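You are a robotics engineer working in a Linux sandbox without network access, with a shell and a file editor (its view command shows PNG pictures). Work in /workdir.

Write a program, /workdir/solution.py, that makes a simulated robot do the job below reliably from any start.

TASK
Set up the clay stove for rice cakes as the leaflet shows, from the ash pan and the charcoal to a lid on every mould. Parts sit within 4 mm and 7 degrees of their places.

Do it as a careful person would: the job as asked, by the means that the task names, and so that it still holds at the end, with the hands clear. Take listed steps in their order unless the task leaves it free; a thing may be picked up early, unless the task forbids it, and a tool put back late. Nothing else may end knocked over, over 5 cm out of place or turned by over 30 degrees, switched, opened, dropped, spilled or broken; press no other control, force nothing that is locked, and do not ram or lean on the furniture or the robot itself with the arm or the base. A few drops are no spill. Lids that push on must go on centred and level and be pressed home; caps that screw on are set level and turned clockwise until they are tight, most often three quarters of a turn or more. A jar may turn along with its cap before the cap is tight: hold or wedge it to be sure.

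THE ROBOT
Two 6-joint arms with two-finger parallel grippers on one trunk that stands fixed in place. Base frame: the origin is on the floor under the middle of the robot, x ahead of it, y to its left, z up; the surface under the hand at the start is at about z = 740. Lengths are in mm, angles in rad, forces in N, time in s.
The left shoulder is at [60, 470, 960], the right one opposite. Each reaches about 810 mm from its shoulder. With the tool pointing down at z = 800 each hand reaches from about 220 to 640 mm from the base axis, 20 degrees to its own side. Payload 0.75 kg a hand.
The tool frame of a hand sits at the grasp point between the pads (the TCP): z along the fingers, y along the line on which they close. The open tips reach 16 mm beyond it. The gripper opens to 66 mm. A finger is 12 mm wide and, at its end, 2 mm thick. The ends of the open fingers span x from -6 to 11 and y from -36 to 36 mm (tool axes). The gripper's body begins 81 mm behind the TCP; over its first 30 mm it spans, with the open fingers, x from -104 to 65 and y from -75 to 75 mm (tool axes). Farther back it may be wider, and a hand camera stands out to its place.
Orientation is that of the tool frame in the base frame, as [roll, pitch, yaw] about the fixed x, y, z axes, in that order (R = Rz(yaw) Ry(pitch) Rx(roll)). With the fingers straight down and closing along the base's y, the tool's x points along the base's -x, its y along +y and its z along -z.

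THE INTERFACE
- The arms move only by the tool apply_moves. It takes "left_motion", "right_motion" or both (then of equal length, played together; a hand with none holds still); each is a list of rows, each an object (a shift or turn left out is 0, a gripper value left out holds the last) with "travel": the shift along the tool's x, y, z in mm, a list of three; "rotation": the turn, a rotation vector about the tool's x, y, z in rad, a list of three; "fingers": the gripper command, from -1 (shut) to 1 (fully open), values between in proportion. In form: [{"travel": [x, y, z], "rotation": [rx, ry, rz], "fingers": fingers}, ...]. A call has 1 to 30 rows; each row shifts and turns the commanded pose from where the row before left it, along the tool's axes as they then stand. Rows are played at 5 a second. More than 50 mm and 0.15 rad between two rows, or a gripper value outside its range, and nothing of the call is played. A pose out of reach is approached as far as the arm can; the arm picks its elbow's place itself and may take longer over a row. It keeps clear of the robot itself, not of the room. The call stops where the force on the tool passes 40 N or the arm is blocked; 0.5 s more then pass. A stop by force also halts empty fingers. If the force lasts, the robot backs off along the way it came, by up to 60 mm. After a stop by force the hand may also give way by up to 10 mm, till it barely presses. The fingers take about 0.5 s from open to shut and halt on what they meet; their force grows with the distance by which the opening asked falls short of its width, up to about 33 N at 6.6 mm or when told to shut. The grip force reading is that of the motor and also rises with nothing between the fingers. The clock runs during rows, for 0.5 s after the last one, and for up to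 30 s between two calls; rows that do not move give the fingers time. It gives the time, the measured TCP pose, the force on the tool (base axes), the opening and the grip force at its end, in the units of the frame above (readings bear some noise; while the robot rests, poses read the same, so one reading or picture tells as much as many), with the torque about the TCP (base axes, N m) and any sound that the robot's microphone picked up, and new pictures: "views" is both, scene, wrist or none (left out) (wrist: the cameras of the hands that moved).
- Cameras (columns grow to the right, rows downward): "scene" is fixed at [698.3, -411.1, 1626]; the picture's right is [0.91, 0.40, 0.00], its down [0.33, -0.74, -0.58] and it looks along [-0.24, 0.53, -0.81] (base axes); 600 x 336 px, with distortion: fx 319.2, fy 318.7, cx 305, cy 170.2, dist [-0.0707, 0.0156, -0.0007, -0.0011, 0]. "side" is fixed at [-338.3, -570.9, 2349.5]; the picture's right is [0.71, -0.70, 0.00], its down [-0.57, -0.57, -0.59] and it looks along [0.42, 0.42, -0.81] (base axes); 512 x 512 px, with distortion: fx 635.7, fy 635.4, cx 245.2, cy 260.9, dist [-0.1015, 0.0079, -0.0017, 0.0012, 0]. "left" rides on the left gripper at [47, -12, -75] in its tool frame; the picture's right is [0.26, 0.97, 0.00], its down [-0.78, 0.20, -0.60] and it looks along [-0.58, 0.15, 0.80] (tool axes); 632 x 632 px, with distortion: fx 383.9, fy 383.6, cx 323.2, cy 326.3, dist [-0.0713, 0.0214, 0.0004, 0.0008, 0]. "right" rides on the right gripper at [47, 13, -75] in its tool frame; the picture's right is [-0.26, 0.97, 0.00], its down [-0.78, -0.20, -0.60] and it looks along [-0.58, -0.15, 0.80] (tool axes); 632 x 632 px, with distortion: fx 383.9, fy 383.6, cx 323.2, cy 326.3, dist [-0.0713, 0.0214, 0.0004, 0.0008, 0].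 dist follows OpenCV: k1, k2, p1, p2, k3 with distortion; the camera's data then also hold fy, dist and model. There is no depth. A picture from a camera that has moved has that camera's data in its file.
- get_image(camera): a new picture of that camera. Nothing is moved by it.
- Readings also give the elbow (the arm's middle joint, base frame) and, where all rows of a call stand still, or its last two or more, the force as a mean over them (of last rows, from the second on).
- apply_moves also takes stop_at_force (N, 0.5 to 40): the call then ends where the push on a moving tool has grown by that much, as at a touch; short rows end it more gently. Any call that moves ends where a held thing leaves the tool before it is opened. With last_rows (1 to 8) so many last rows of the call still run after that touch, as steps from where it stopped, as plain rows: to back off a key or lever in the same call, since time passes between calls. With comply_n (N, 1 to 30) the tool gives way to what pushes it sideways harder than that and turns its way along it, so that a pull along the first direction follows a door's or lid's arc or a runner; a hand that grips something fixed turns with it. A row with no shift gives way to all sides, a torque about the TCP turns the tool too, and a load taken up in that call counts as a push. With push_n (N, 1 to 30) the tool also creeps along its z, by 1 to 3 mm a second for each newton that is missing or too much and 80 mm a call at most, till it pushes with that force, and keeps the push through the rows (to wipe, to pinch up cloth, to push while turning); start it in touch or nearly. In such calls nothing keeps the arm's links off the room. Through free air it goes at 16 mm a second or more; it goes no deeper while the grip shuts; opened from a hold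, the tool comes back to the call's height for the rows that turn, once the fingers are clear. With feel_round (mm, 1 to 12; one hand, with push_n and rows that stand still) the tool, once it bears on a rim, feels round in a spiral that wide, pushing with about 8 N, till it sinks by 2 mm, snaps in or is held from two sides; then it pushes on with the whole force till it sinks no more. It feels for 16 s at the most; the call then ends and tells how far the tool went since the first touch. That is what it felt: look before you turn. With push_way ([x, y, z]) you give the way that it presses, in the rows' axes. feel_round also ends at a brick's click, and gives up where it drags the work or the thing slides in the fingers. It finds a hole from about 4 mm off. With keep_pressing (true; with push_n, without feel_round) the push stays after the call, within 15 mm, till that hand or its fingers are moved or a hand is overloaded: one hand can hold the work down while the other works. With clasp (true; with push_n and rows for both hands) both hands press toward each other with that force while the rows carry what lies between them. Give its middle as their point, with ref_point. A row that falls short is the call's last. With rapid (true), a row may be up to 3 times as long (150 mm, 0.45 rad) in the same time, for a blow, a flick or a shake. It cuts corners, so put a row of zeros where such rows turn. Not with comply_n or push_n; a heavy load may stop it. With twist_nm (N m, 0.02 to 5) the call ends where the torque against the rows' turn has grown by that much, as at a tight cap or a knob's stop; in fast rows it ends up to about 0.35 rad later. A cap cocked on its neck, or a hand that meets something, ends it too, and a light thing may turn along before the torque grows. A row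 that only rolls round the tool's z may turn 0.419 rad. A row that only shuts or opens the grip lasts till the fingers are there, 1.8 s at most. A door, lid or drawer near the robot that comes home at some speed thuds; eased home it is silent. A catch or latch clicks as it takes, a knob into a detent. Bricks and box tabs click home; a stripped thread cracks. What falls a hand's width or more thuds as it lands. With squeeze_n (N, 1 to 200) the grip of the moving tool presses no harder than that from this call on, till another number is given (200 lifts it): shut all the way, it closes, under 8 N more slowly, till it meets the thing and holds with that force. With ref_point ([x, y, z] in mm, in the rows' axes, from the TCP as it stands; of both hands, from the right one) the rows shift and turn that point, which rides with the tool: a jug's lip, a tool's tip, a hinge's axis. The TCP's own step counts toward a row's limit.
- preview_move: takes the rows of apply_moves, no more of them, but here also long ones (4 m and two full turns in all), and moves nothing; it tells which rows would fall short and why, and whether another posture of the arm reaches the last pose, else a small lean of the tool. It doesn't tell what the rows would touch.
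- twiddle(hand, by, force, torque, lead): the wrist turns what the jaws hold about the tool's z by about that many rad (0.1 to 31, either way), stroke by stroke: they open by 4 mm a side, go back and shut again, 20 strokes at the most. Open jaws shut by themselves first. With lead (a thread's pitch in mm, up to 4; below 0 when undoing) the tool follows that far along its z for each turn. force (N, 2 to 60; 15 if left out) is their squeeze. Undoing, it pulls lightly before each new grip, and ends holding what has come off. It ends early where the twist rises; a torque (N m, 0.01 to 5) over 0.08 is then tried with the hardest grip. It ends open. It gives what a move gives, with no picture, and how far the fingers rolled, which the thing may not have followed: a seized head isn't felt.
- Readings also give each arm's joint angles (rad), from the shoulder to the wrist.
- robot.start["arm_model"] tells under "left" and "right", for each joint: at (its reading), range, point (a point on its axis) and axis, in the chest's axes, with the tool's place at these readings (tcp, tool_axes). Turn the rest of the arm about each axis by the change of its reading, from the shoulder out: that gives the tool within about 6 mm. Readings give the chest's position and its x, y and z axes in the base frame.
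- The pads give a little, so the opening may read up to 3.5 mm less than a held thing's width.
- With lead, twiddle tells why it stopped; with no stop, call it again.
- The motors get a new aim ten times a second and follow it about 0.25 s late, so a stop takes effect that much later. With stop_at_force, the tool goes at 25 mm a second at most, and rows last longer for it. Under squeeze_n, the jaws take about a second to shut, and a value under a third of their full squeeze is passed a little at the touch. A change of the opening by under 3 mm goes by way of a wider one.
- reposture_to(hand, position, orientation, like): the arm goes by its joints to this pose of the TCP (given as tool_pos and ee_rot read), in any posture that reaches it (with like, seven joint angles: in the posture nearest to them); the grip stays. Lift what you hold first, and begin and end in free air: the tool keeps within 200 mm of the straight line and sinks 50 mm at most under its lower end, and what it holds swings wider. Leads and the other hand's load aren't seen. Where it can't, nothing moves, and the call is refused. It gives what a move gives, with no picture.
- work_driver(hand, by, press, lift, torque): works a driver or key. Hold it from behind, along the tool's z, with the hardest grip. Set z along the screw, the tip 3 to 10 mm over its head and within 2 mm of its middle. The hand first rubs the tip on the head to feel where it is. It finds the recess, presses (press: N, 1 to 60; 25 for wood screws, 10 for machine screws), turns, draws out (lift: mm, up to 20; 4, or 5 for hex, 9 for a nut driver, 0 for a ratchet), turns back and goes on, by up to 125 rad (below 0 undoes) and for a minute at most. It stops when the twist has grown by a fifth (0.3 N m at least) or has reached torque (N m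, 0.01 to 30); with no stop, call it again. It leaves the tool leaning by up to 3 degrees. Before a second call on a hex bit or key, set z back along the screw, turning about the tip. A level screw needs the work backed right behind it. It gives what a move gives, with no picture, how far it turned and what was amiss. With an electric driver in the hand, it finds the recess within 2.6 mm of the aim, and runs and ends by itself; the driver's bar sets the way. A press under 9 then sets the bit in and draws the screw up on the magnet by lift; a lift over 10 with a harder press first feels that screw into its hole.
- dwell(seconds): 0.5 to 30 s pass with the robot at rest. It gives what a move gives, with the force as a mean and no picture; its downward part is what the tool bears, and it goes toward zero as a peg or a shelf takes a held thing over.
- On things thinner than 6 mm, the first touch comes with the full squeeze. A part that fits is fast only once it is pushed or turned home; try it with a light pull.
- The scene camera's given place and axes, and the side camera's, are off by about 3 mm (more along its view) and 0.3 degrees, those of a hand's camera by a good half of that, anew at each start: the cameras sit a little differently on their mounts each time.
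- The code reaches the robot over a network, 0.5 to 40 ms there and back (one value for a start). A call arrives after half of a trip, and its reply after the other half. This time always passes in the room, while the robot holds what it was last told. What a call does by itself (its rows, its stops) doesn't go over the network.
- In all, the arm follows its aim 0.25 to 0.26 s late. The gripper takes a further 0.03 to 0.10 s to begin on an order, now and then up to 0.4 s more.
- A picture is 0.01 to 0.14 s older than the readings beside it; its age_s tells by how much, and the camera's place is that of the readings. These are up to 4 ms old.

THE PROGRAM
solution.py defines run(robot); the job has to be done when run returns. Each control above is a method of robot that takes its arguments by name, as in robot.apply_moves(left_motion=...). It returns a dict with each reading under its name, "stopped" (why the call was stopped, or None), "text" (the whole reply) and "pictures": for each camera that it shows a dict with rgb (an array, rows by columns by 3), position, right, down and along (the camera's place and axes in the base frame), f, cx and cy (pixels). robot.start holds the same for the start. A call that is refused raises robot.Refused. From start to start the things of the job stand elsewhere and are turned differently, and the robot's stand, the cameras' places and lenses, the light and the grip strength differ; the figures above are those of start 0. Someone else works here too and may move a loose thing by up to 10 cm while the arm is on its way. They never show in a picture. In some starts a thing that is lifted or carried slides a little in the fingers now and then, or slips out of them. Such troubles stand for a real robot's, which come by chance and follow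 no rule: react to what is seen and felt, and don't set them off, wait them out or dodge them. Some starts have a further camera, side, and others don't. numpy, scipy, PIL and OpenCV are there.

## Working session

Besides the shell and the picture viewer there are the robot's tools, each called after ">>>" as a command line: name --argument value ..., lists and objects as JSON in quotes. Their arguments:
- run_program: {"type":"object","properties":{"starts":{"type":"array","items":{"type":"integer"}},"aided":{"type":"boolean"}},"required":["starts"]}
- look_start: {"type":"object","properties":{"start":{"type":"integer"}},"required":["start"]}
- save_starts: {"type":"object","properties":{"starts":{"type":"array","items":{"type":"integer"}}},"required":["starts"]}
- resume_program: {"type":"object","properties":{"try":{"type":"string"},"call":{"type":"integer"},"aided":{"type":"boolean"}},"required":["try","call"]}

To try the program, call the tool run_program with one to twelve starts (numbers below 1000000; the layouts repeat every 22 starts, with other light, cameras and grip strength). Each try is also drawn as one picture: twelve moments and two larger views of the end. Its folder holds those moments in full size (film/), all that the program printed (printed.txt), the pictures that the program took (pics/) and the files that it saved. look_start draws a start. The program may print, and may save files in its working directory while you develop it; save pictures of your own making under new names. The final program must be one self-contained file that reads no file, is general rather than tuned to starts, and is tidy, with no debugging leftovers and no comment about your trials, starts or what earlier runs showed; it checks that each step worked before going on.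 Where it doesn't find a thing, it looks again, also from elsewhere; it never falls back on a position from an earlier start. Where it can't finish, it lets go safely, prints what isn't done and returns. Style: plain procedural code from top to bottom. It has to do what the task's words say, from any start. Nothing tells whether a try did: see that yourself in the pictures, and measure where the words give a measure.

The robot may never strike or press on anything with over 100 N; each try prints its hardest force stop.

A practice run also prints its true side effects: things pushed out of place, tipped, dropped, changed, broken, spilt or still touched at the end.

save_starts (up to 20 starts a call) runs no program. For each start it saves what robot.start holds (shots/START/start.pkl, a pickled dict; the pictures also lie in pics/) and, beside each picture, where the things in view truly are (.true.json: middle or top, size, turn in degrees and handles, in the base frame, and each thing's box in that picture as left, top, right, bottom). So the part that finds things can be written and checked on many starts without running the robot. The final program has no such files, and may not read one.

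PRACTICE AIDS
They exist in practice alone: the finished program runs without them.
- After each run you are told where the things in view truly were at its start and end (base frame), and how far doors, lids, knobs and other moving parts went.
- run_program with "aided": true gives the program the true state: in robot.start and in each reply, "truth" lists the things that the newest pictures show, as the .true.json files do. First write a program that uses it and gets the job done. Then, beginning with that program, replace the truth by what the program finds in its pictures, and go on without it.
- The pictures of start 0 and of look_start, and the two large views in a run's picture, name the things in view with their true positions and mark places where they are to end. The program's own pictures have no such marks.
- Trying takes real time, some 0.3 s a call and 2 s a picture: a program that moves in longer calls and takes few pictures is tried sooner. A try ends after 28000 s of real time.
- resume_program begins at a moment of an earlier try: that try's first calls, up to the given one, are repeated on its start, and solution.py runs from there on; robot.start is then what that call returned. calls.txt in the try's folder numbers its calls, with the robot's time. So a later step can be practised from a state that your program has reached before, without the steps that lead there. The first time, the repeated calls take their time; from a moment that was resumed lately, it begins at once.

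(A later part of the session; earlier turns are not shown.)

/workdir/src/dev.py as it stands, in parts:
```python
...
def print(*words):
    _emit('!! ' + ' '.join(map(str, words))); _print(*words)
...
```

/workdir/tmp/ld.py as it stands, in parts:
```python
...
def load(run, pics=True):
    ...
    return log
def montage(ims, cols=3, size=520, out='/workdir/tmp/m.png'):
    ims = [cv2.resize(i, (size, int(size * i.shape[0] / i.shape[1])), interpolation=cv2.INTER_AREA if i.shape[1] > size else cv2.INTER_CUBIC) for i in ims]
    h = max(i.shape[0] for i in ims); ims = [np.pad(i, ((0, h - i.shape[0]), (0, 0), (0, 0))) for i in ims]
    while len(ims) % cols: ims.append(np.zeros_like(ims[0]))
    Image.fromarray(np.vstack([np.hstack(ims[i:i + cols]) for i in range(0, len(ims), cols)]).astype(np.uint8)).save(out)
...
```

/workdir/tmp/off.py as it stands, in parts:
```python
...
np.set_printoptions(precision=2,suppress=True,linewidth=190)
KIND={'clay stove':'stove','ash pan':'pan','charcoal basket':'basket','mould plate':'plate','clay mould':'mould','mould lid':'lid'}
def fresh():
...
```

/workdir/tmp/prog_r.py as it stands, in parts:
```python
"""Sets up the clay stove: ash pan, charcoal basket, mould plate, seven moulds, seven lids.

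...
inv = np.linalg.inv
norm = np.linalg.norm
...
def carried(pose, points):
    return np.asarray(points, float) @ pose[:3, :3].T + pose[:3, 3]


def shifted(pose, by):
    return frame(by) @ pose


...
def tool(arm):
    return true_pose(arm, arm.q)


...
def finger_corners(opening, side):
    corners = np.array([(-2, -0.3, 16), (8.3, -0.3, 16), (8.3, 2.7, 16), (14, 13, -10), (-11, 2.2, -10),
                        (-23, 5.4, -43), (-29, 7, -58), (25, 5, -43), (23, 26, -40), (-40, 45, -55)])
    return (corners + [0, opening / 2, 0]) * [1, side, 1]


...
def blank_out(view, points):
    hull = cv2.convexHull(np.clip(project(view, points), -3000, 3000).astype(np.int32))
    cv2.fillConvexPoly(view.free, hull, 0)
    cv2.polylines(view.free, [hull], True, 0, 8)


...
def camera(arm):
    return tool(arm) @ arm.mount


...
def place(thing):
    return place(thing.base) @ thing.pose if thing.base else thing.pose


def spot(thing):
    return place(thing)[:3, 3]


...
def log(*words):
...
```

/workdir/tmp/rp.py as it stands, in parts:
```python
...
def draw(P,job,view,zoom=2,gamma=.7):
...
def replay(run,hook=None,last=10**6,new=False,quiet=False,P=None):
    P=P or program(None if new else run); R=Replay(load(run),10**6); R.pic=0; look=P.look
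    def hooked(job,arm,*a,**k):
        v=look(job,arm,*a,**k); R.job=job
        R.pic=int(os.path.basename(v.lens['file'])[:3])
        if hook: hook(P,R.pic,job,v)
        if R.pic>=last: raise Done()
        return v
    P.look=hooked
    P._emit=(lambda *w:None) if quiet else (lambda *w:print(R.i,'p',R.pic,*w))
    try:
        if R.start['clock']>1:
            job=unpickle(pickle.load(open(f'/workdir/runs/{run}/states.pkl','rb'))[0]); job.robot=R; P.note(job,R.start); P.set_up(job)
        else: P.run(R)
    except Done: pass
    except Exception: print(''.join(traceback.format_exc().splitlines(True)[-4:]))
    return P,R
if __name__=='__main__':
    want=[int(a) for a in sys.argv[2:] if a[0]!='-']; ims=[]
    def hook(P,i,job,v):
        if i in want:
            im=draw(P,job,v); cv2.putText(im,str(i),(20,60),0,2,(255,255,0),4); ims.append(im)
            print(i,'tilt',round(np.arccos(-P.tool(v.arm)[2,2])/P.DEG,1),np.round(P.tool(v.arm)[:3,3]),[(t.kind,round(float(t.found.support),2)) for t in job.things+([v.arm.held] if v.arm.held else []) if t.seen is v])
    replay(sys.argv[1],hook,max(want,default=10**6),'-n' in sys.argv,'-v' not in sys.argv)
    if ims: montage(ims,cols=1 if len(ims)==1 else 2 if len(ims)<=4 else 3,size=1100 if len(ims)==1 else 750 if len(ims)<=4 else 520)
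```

```bash
cd /workdir && cat > tmp/t43.py <<'E'
from ld import *
L=load(sys.argv[1],False) if 0 else None
import sys
L=load(sys.argv[1],False); last={}
for i,(n,kw,r) in enumerate(L):
    tr={t['name']:t for t in r.get('truth',[])} if r['pictures'] else {}; last.update(tr)
    if int(sys.argv[2])<=i<=int(sys.argv[3]) and 'ash pan' in tr and 'clay stove' in last:
        s=last['clay stove']; p=tr['ash pan']; a=np.radians(s['yaw']); d=np.array(p['centre'])-[*s['centre'][:2],740]
        print(i,'stove' if 'clay stove' in tr else '-',s['centre'][:2],s['yaw'],'pan',np.round([d[0]*np.cos(a)+d[1]*np.sin(a),d[1]*np.cos(a)-d[0]*np.sin(a),d[2]],1),p['yaw']-s['yaw'],'tilt',p['tilt'],np.array(p['foot_top_z'])-740,r['left_force'],r['left_wrist_torque'])
E
cd tmp; python t43.py 014_start0 20 150
```

```text
20 stove [493.0, 305.0] -134.0 pan [   1.2 -214.3   73. ] -1.0 tilt 2 [53. 92.] [1.1, 0.7, 4.8] [-0.15, 0.1, -0.2]
21 stove [493.0, 305.0] -134.0 pan [   1.5 -200.2   29. ] -1.0 tilt 3 [ 9. 49.] [-5.7, -1.0, 4.2] [-0.2, 0.0, -0.16]
23 stove [493.0, 305.0] -134.0 pan [  -0.4 -182.5   29. ] -2.0 tilt 1 [11. 46.] [-16.0, 12.4, 5.4] [-0.3, -0.02, -0.56]
29 stove [497.0, 302.0] -135.0 pan [   7.1 -189.5   30. ] 1.0 tilt 1 [12. 48.] [-20.4, 10.9, 5.1] [-0.28, -0.05, -0.3]
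35 stove [497.0, 302.0] -135.0 pan [   0.7 -188.8   33. ] 0.0 tilt 3 [12. 53.] [-17.4, 10.6, 4.0] [-0.24, 0.05, -0.42]
40 stove [497.0, 302.0] -135.0 pan [   2.1 -190.2   37. ] 1.0 tilt 5 [15. 60.] [-17.1, 11.5, 4.9] [-0.31, 0.01, -0.44]
42 stove [497.0, 302.0] -135.0 pan [   2.8 -189.5   33. ] 1.0 tilt 6 [ 8. 57.] [-16.3, 11.7, 3.9] [-0.32, -0.09, -0.43]
48 stove [497.0, 302.0] -135.0 pan [   7.8 -190.2   40. ] 0.0 tilt 9 [12. 69.] [-16.8, 12.4, 4.7] [-0.31, -0.02, -0.48]
52 stove [497.0, 302.0] -135.0 pan [  -4.2 -189.5   43. ] 1.0 tilt 11 [12. 74.] [-14.6, 7.8, 4.0] [-0.3, -0.08, -0.47]
54 stove [497.0, 302.0] -135.0 pan [  -3.5 -228.4   51. ] -44.0 tilt 1 [34. 68.] [0.0, -0.2, 2.7] [-0.11, 0.09, 0.0]
58 stove [497.0, 302.0] -135.0 pan [  -4.2 -227.7   16. ] -45.0 tilt 0 [ 0. 32.] [1.0, -0.3, -7.3] [0.21, -0.21, 0.11]
59 stove [497.0, 302.0] -135.0 pan [  -4.2 -227.7   16. ] -45.0 tilt 0 [ 0. 32.] [7.1, -6.3, -0.9] [-0.27, -0.19, -0.01]
60 stove [497.0, 302.0] -135.0 pan [  -4.2 -227.7   16. ] -45.0 tilt 0 [ 0. 32.] [-18.6, 5.1, -5.2] [-0.09, -0.3, -0.02]
70 stove [485.0, 262.0] -161.0 pan [  71.6 -240.4   16. ] -19.0 tilt 0 [ 0. 32.] [12.4, -6.6, 4.1] [-0.15, -0.24, 0.03]
71 stove [485.0, 262.0] -161.0 pan [  71.6 -240.4   16. ] -19.0 tilt 0 [ 0. 32.] [9.2, -8.0, 2.7] [0.25, 0.22, 0.03]
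72 stove [485.0, 262.0] -161.0 pan [  71.6 -240.4   16. ] -19.0 tilt 0 [ 0. 32.] [2.0, 1.0, 4.8] [-0.18, 0.19, -0.16]
73 stove [485.0, 262.0] -161.0 pan [  71.6 -240.4   16. ] -19.0 tilt 0 [ 0. 32.] [1.0, -1.5, -6.6] [0.21, -0.21, 0.15]
78 stove [485.0, 262.0] -161.0 pan [  72.6 -240.7   50. ] -18.0 tilt 0 [34. 67.] [3.9, 2.2, -8.7] [0.3, -0.18, 0.13]
79 stove [485.0, 262.0] -161.0 pan [ 1.000e-01 -2.147e+02  7.300e+01] -1.0 tilt 2 [54. 92.] [1.0, 1.3, 3.6] [-0.11, 0.22, -0.16]
80 stove [485.0, 262.0] -161.0 pan [  -2.3 -197.    32. ] 0.0 tilt 2 [12. 51.] [1.3, 1.6, 3.5] [-0.14, 0.19, -0.17]
82 stove [485.0, 262.0] -161.0 pan [  -3.4 -185.    31. ] 0.0 tilt 2 [13. 50.] [-0.7, 14.1, -5.9] [-0.26, 0.15, -0.34]
84 stove [485.0, 262.0] -161.0 pan [   1.6 -188.8   31. ] -1.0 tilt 1 [14. 48.] [-4.5, 17.3, -6.6] [-0.27, 0.1, -0.4]
88 stove [485.0, 262.0] -161.0 pan [  -5.7 -188.4   32. ] -1.0 tilt 1 [14. 49.] [-0.1, 19.2, -6.7] [-0.19, 0.2, -0.58]
90 stove [485.0, 262.0] -161.0 pan [  -1.5 -188.8   35. ] -1.0 tilt 2 [16. 54.] [-6.1, 18.0, 4.5] [-0.16, 0.19, -0.6]
96 stove [485.0, 262.0] -161.0 pan [  -4.7 -188.8   32. ] -2.0 tilt 3 [12. 52.] [-1.6, 16.3, -7.7] [-0.15, 0.18, -0.68]
100 stove [485.0, 262.0] -161.0 pan [   1.6 -188.8   35. ] -1.0 tilt 3 [15. 55.] [-0.5, 18.1, -6.1] [-0.24, 0.17, -0.39]
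102 stove [485.0, 262.0] -161.0 pan [ -10.1 -189.    35. ] -1.0 tilt 3 [14. 56.] [0.0, 16.1, -6.4] [-0.27, 0.14, -0.38]
105 stove [485.0, 262.0] -161.0 pan [  60.9 -210.3   57. ] 115.0 tilt 6 [33. 82.] [-0.5, 0.0, 1.5] [0.16, -0.02, 0.04]
109 stove [485.0, 262.0] -161.0 pan [  57.3 -217.5   16. ] 117.0 tilt 0 [ 0. 32.] [0.4, 1.0, -8.1] [-0.25, -0.11, -0.16]
110 stove [485.0, 262.0] -161.0 pan [  57.3 -217.5   16. ] 117.0 tilt 0 [ 0. 32.] [-6.7, 10.1, -3.4] [-0.19, -0.23, 0.01]
111 stove [485.0, 262.0] -161.0 pan [  57.3 -217.5   16. ] 117.0 tilt 0 [ 0. 32.] [5.7, -7.4, 1.6] [0.28, 0.08, -0.04]
112 stove [485.0, 262.0] -161.0 pan [  57.3 -217.5   16. ] 117.0 tilt 0 [ 0. 32.] [2.3, 0.2, 5.0] [-0.23, 0.2, -0.13]
113 stove [485.0, 262.0] -161.0 pan [  57.3 -217.5   16. ] 117.0 tilt 0 [ 0. 32.] [6.0, -5.1, -4.0] [-0.08, 0.04, 0.0]
118 stove [485.0, 262.0] -161.0 pan [  55.7 -219.1   51. ] 117.0 tilt 0 [35. 67.] [4.5, -3.3, -9.4] [-0.32, 0.07, -0.14]
120 stove [485.0, 262.0] -161.0 pan [  -1.1 -212.2   67. ] 0.0 tilt 7 [41. 93.] [-0.6, 0.3, 3.1] [-0.09, 0.09, -0.01]
121 stove [485.0, 262.0] -161.0 pan [   1.3 -192.9   26. ] -1.0 tilt 8 [-1. 52.] [0.3, 1.9, 6.1] [-0.46, 0.18, -0.19]
123 stove [485.0, 262.0] -161.0 pan [  -3.1 -187.2   27. ] -2.0 tilt 8 [ 0. 53.] [-7.2, 19.0, -2.0] [-0.21, 0.33, -0.38]
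126 stove [485.0, 262.0] -161.0 pan [   3.2 -187.2   27. ] -3.0 tilt 8 [ 0. 54.] [-2.4, 21.2, -0.5] [-0.21, 0.3, -0.43]
128 stove [485.0, 262.0] -161.0 pan [  -2.2 -187.5   26. ] -3.0 tilt 8 [-1. 53.] [0.2, 19.3, -2.0] [-0.12, 0.34, -0.55]
130 stove [485.0, 262.0] -161.0 pan [   1.3 -186.6   30. ] -2.0 tilt 8 [ 3. 57.] [-0.9, 21.0, -2.1] [-0.09, 0.36, -0.54]
136 stove [485.0, 262.0] -161.0 pan [  -1.2 -187.8   24. ] -2.0 tilt 6 [ 0. 48.] [-11.8, 17.7, 4.4] [-0.2, 0.28, -0.36]
142 stove [485.0, 262.0] -161.0 pan [   5.2 -181.6   30. ] -3.0 tilt 4 [ 8. 52.] [-9.0, 10.5, 3.6] [-0.33, 0.24, -0.43]
145 stove [485.0, 262.0] -161.0 pan [  -1.7 -170.8   30. ] -2.0 tilt 4 [ 7. 53.] [1.5, 1.2, 1.8] [-0.11, 0.2, -0.2]
149 stove [485.0, 262.0] -161.0 pan [ -1.  -73.7  24. ] -2.0 tilt 0 [ 8. 40.] [-0.6, -0.8, -7.6] [0.16, -0.24, 0.16]
150 stove [485.0, 262.0] -161.0 pan [ -1.  -73.7  24. ] -2.0 tilt 0 [ 8. 40.] [6.5, 7.4, -3.7] [0.13, -0.18, 0.04]
```

```bash
cd /workdir && cat > tmp/vc.py <<'E'
# raw pictures by call number, brightened; optional crop=x0,y0,size in the turned picture
import sys; sys.path.insert(0,'/workdir/tmp')
from ld import *
L=load(sys.argv[1]); ims=[]; crop=[a for a in sys.argv if a.startswith('crop=')]
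for n in [a for a in sys.argv[2:] if a.isdigit()]:
    p=[p for c,p in L[int(n)][2]['pictures'].items() if c in('left','right')][0]
    im=(255*(p['rgb'][::-1,::-1]/255)**.6).astype(np.uint8)
    if crop: x,y,s=map(int,crop[0][5:].split(',')); im=cv2.resize(im[y:y+s,x:x+s],(632,632),interpolation=cv2.INTER_CUBIC)
    im=im.copy(); cv2.putText(im,n,(10,30),0,1,(255,255,0),2); ims.append(im)
montage(ims,cols=3 if len(ims)>4 else min(2,len(ims)),size=480 if len(ims)>4 else 632)
E
python tmp/vc.py 014_start0 21 23 42 84 145 149
```

```text
(no output)
```

View /workdir/tmp/m.png

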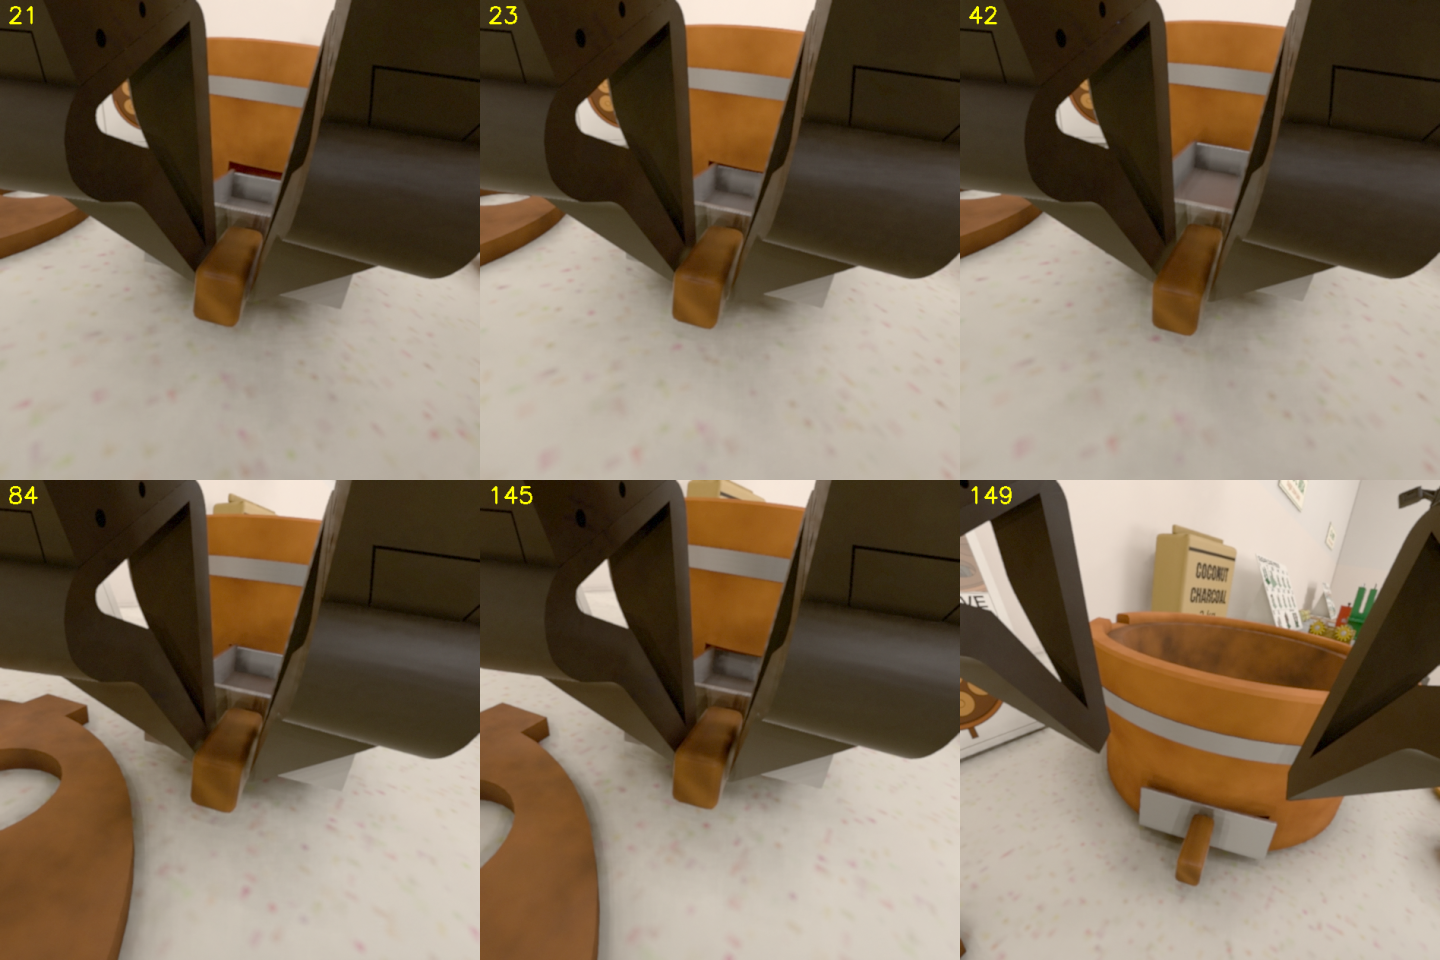

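```bash
cd /workdir && python tmp/vc.py 014_start0 21 23 80 82 142 145 crop=260,170,140
```

```text
(no output)
```

View /workdir/tmp/m.png

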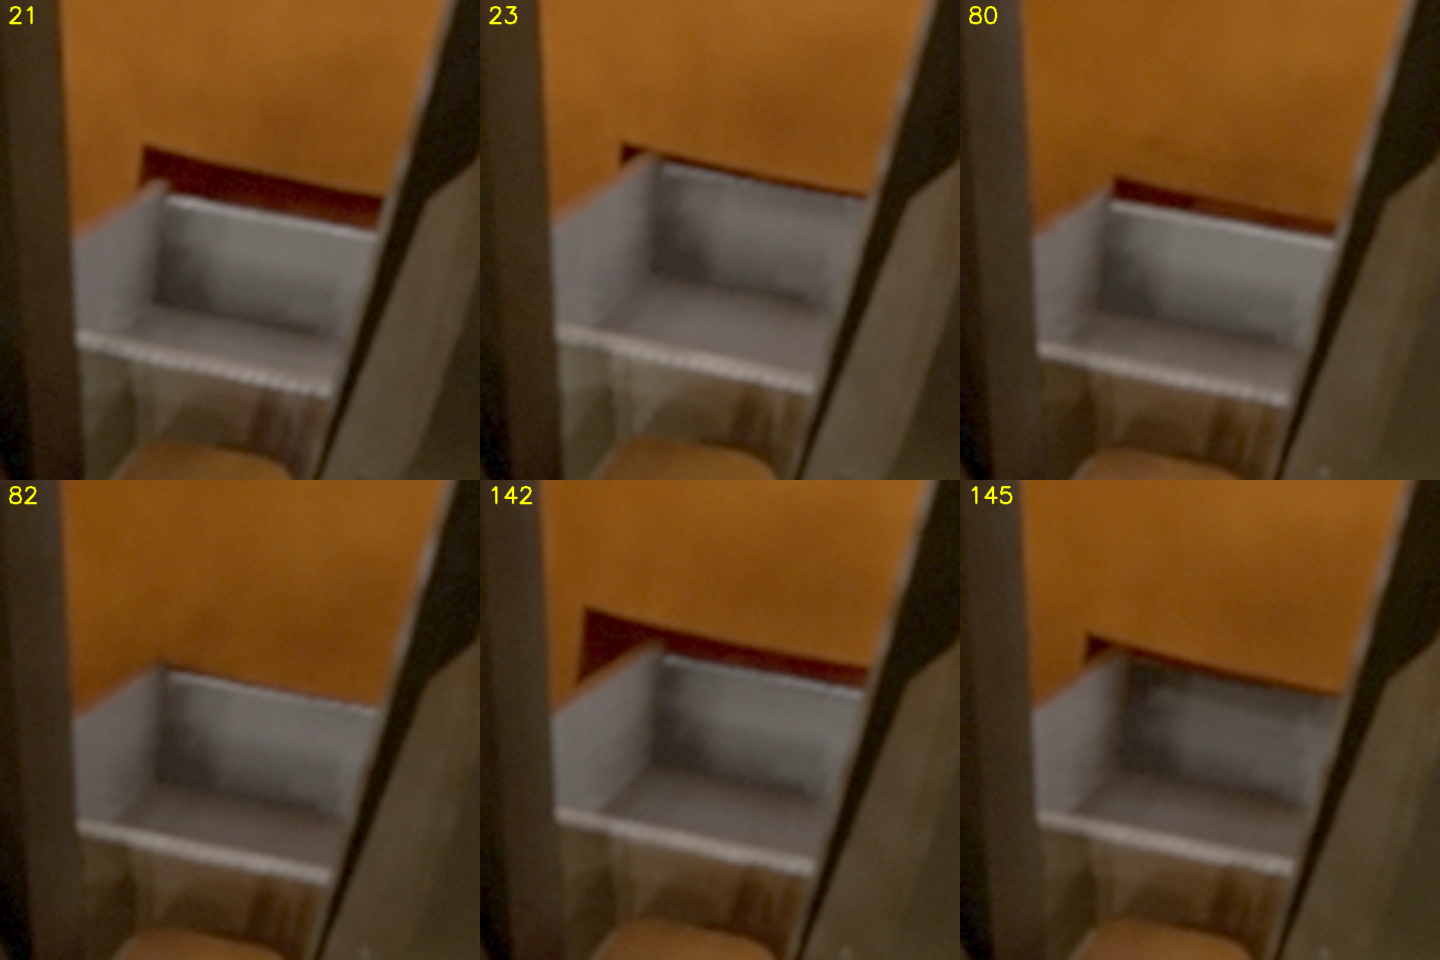

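```bash
cd /workdir && python - <<'E'
import re
s=open('tmp/rp.py').read()
s=s.replace("R.pic=int(os.path.basename(v.lens['file'])[:3])","R.pic=R.i")
s=s.replace("print(R.i,'p',R.pic,*w)","print(R.i,*w)")
s=s.replace("""im=draw(P,job,v); cv2.putText""","""im=draw(P,job,v)
            if crop: x,y,z=[2*int(a) for a in crop[0][5:].split(',')]; im=cv2.resize(im[y:y+z,x:x+z],(1264,1264),interpolation=cv2.INTER_CUBIC)
            cv2.putText""")
s=s.replace("want=[int(a) for a in sys.argv[2:] if a[0]!='-']; ims=[]","want=[int(a) for a in sys.argv[2:] if a.isdigit()]; ims=[]; crop=[a for a in sys.argv if a.startswith('crop=')]")
open('tmp/rp.py','w').write(s)
E
time python tmp/rp.py 014_start0 163 178 202 318
```

```text
the pan did not go into the opening
the pan did not go into the opening
163 tilt 0.6 [471. 253. 944.] [('stove', 0.6), ('basket', 0.6)]
178 tilt 1.4 [ 495.  277. 1021.] [('mould', 0.86), ('stove', 0.99), ('plate', 0.72)]
202 tilt 1.2 [519. 303. 948.] [('stove', 0.98), ('plate', 0.64), ('mould', 0.85), ('mould', 0.84)]
318 tilt 1.0 [518. 302. 970.] [('stove', 0.98), ('mould', 0.81), ('mould', 0.71), ('lid', 0.73), ('lid', 0.84)]
real	0m22.357s
user	0m21.371s
sys	0m0.784s
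```

View /workdir/tmp/m.png

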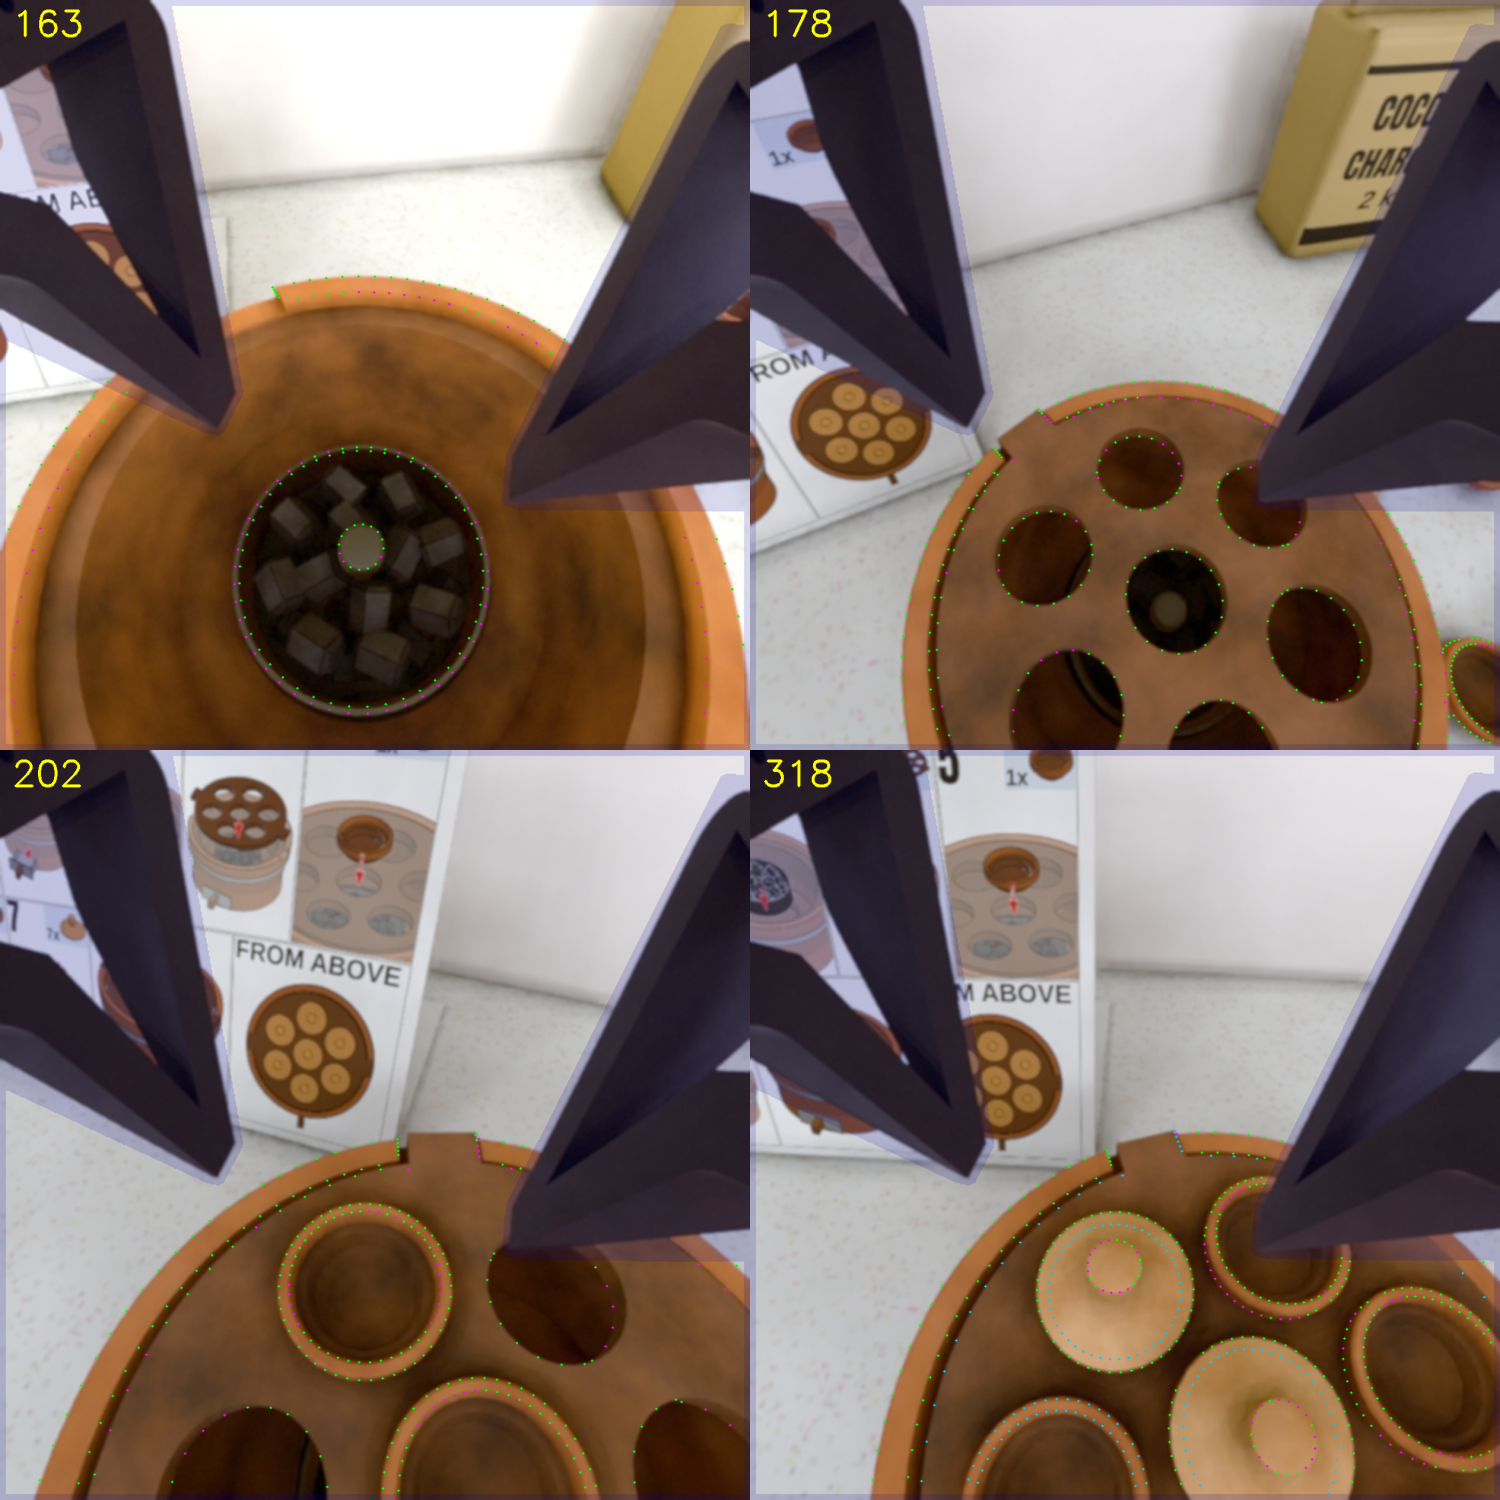

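```bash
cd /workdir && python tmp/vc.py 014_start0 156 169 208 313 338 344
```

```text
(no output)
```

View /workdir/tmp/m.png

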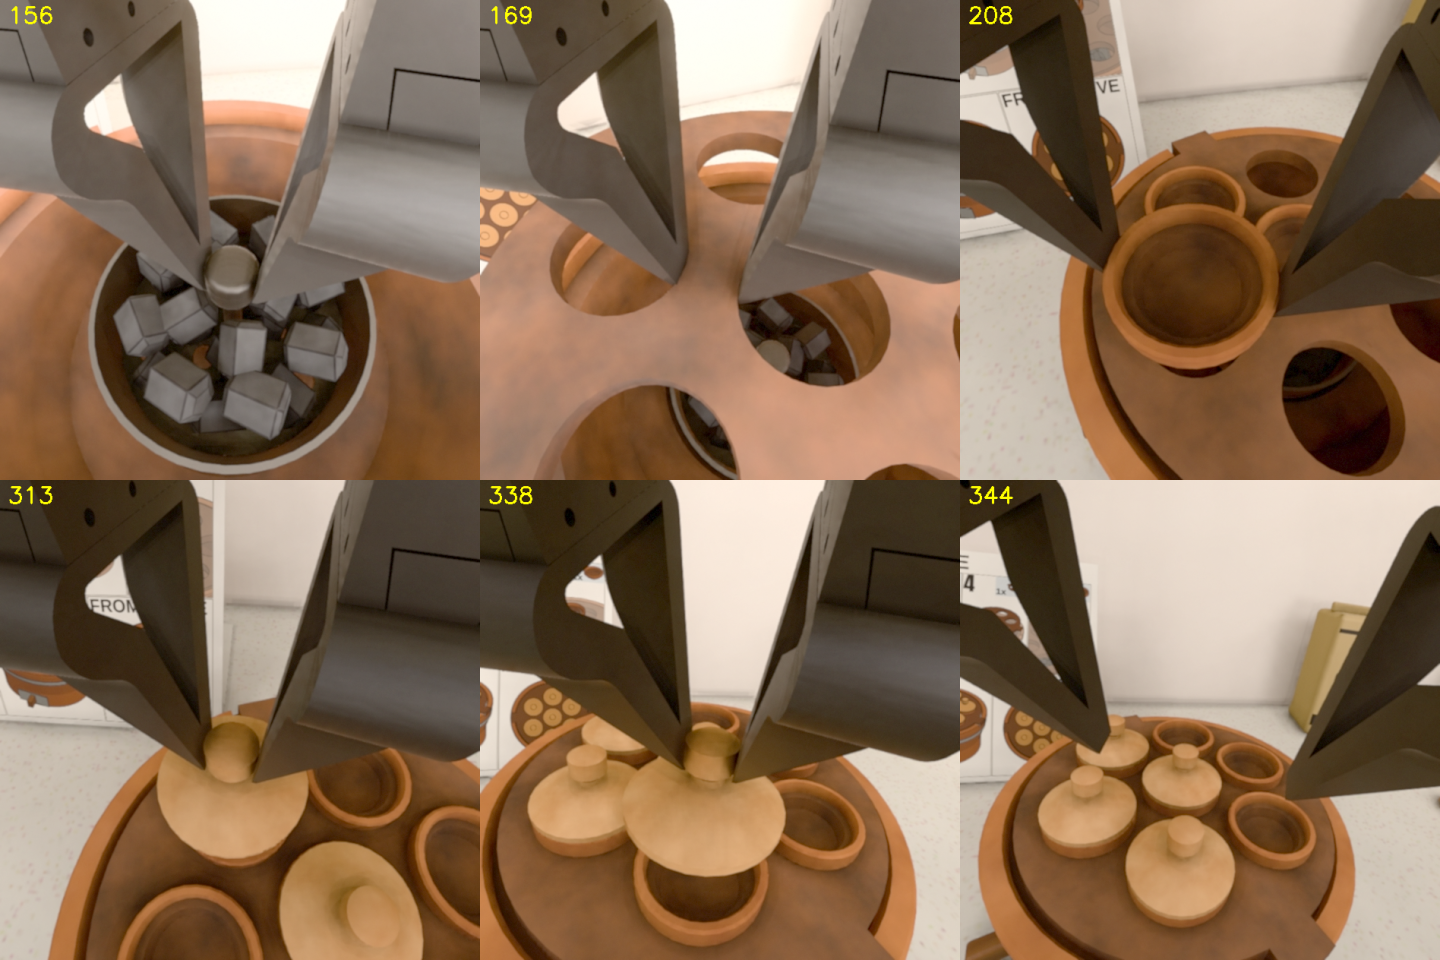

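```bash
cd /workdir && cat > tmp/vz.py <<'E'
# zoomed crops: RUN call:x,y,size ...
import sys; sys.path.insert(0,'/workdir/tmp')
from ld import *
L=load(sys.argv[1]); ims=[]
for a in sys.argv[2:]:
    n,c=a.split(':'); x,y,s=map(int,c.split(','))
    p=[p for c,p in L[int(n)][2]['pictures'].items() if c in('left','right')][0]
    im=(255*(p['rgb'][::-1,::-1]/255)**.7).astype(np.uint8); im=cv2.resize(im[y:y+s,x:x+s],(632,632),interpolation=cv2.INTER_CUBIC)
    cv2.putText(im,n,(10,30),0,1,(255,255,0),2); ims.append(im)
montage(ims,cols=3 if len(ims)>4 else min(2,len(ims)),size=480 if len(ims)>4 else 632)
E
python tmp/vz.py 014_start0 344:170,400,220 344:370,330,200 149:160,130,280 149:200,340,260 163:180,350,260 163:0,210,330
```

```text
(no output)
```

View /workdir/tmp/m.png

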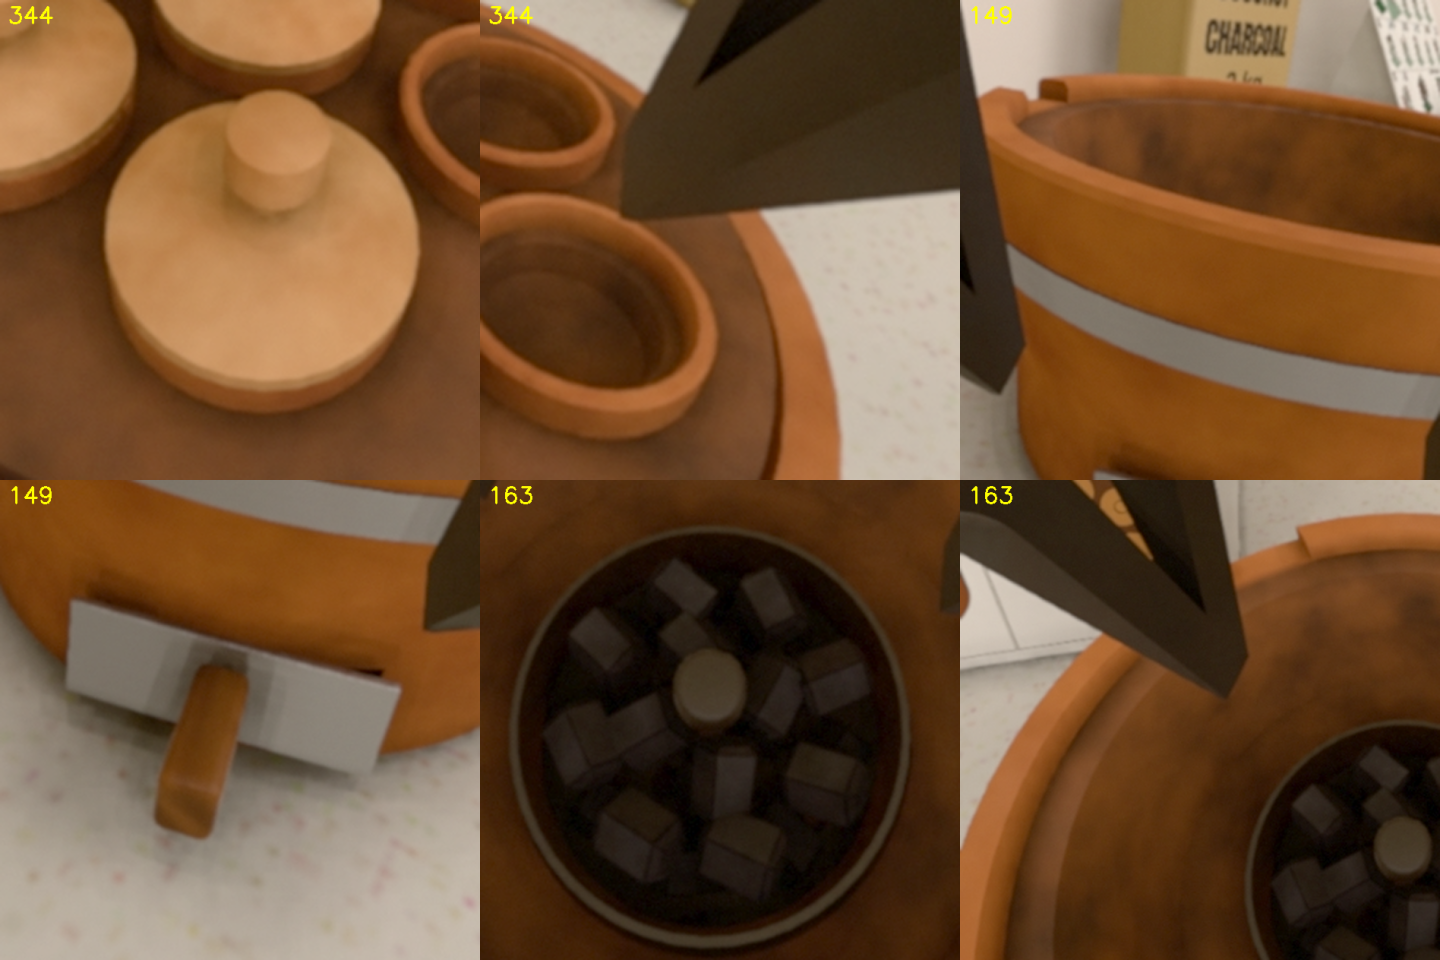

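```bash
cd /workdir && cat > tmp/collect.py <<'E'
# replays runs and stores each view with the true things in it
from rp import *
KIND={'clay stove':'stove','ash pan':'pan','charcoal basket':'basket','mould plate':'plate','clay mould':'mould','mould lid':'lid'}
for run in sys.argv[1:]:
    out=[]; known={}
    def hook(P,i,job,v):
        a=v.arm; tr=[t for t in job.robot.log[i][2].get('truth',[]) if t['name'] in KIND]
        pairs=[]
        for t in job.things:
            c=[(np.linalg.norm(np.array(u['centre'][:2])-P.spot(t)[:2]),k) for k,u in enumerate(tr) if KIND[u['name']]==t.kind]
            if c and min(c)[0]<32: pairs.append((t,tr[min(c)[1]]))
        w=np.array([(1 if t.seen is v else .01)*(1 if t.kind!='basket' else .1) for t,u in pairs])
        off=np.average([np.array(u['centre'])-[0,0,u['size'][2]/2]-P.spot(t) for t,u in pairs],0,w) if pairs else np.zeros(3)
        free=np.pad(np.ones((622,622),np.uint8),5); tmp=P.Record(free=free,lens=v.lens)
        for side in(-1,1): P.blank_out(tmp,P.carried(P.inv(a.mount),P.finger_corners(a.opening,side)))
        held=None
        if a.held:
            c=[(np.linalg.norm(np.array(u['centre'])-(P.tool(a)@a.grasp)[:3,3]-off),k) for k,u in enumerate(tr) if KIND[u['name']]==a.held.kind]
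            held=(a.held.kind,P.inv(a.mount)@a.grasp,tr[min(c)[1]] if c else None)
        out.append(dict(run=run,call=i,rgb=v.rgb.astype(np.float16),free=free,lens={k:x for k,x in v.lens.items() if k!='rgb'},cam=P.shifted(P.camera(a),off),mount=a.mount,held=held,
                        things=[(KIND[u['name']],u,P.place(t)) for t,u in pairs]))
    replay(run,hook,quiet=True); pickle.dump(out,open(f'/workdir/tmp/views_{run}.pkl','wb')); print(run,len(out))
E
cd tmp; time python collect.py 013_start0 014_start0; python - <<'E'
import pickle
V=pickle.load(open('views_014_start0.pkl','rb'))
print({(k,tuple(u['size'])) for v in V for k,u,_ in v['things']})
print([ (k,u) for v in V[-40:] for k,u,_ in v['things'] if u['centre'][2]>800][:1])
E
df -h /workdir | tail -1; free -g | head -2
```

```text
no arm can bring a pan to its place
no arm can bring a pan to its place
no arm can bring a pan to its place
no arm can bring a pan to its place
no arm can bring a pan to its place
no arm can bring a pan to its place
    ~~~~^^^^^^^^^^^
  File "/workdir/tmp/prog_r.py", line 1535, in fill
    raise Trouble(f'no {seat.kind} could be seated')
P.Trouble: no pan could be seated

013_start0 11
the pan did not go into the opening
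the pan did not go into the opening
the lid slipped out of the fingers
not found: lid
not found: lid
the right arm was stopped: out of reach
not found: lid
    ~~~~^^^^^^^^^^^
  File "/workdir/tmp/prog_r.py", line 1536, in fill
    raise Trouble(f'no {seat.kind} could be seated')
P.Trouble: no lid could be seated

014_start0 207
{('basket', (110.0, 110.0, 57.0)), ('mould', (56.0, 56.0, 23.0)), ('lid', (58.0, 58.0, 35.0)), ('pan', (84.0, 155.0, 32.0)), ('stove', (253.0, 253.0, 121.0)), ('plate', (254.0, 221.0, 11.0))}
[('basket', {'name': 'charcoal basket', 'centre': [484.0, 262.0, 812.0], 'size': [110.0, 110.0, 57.0], 'yaw': 71.0, 'tilt': 0, 'foot_top_z': [784.0, 841.0]})]
/dev/vda        252G  2.6G   79G   4% /
               total        used        free      shared  buff/cache   available
Mem:               3           0           2           0           0           3
real	0m45.535s
user	0m43.876s
sys	0m1.776s
```

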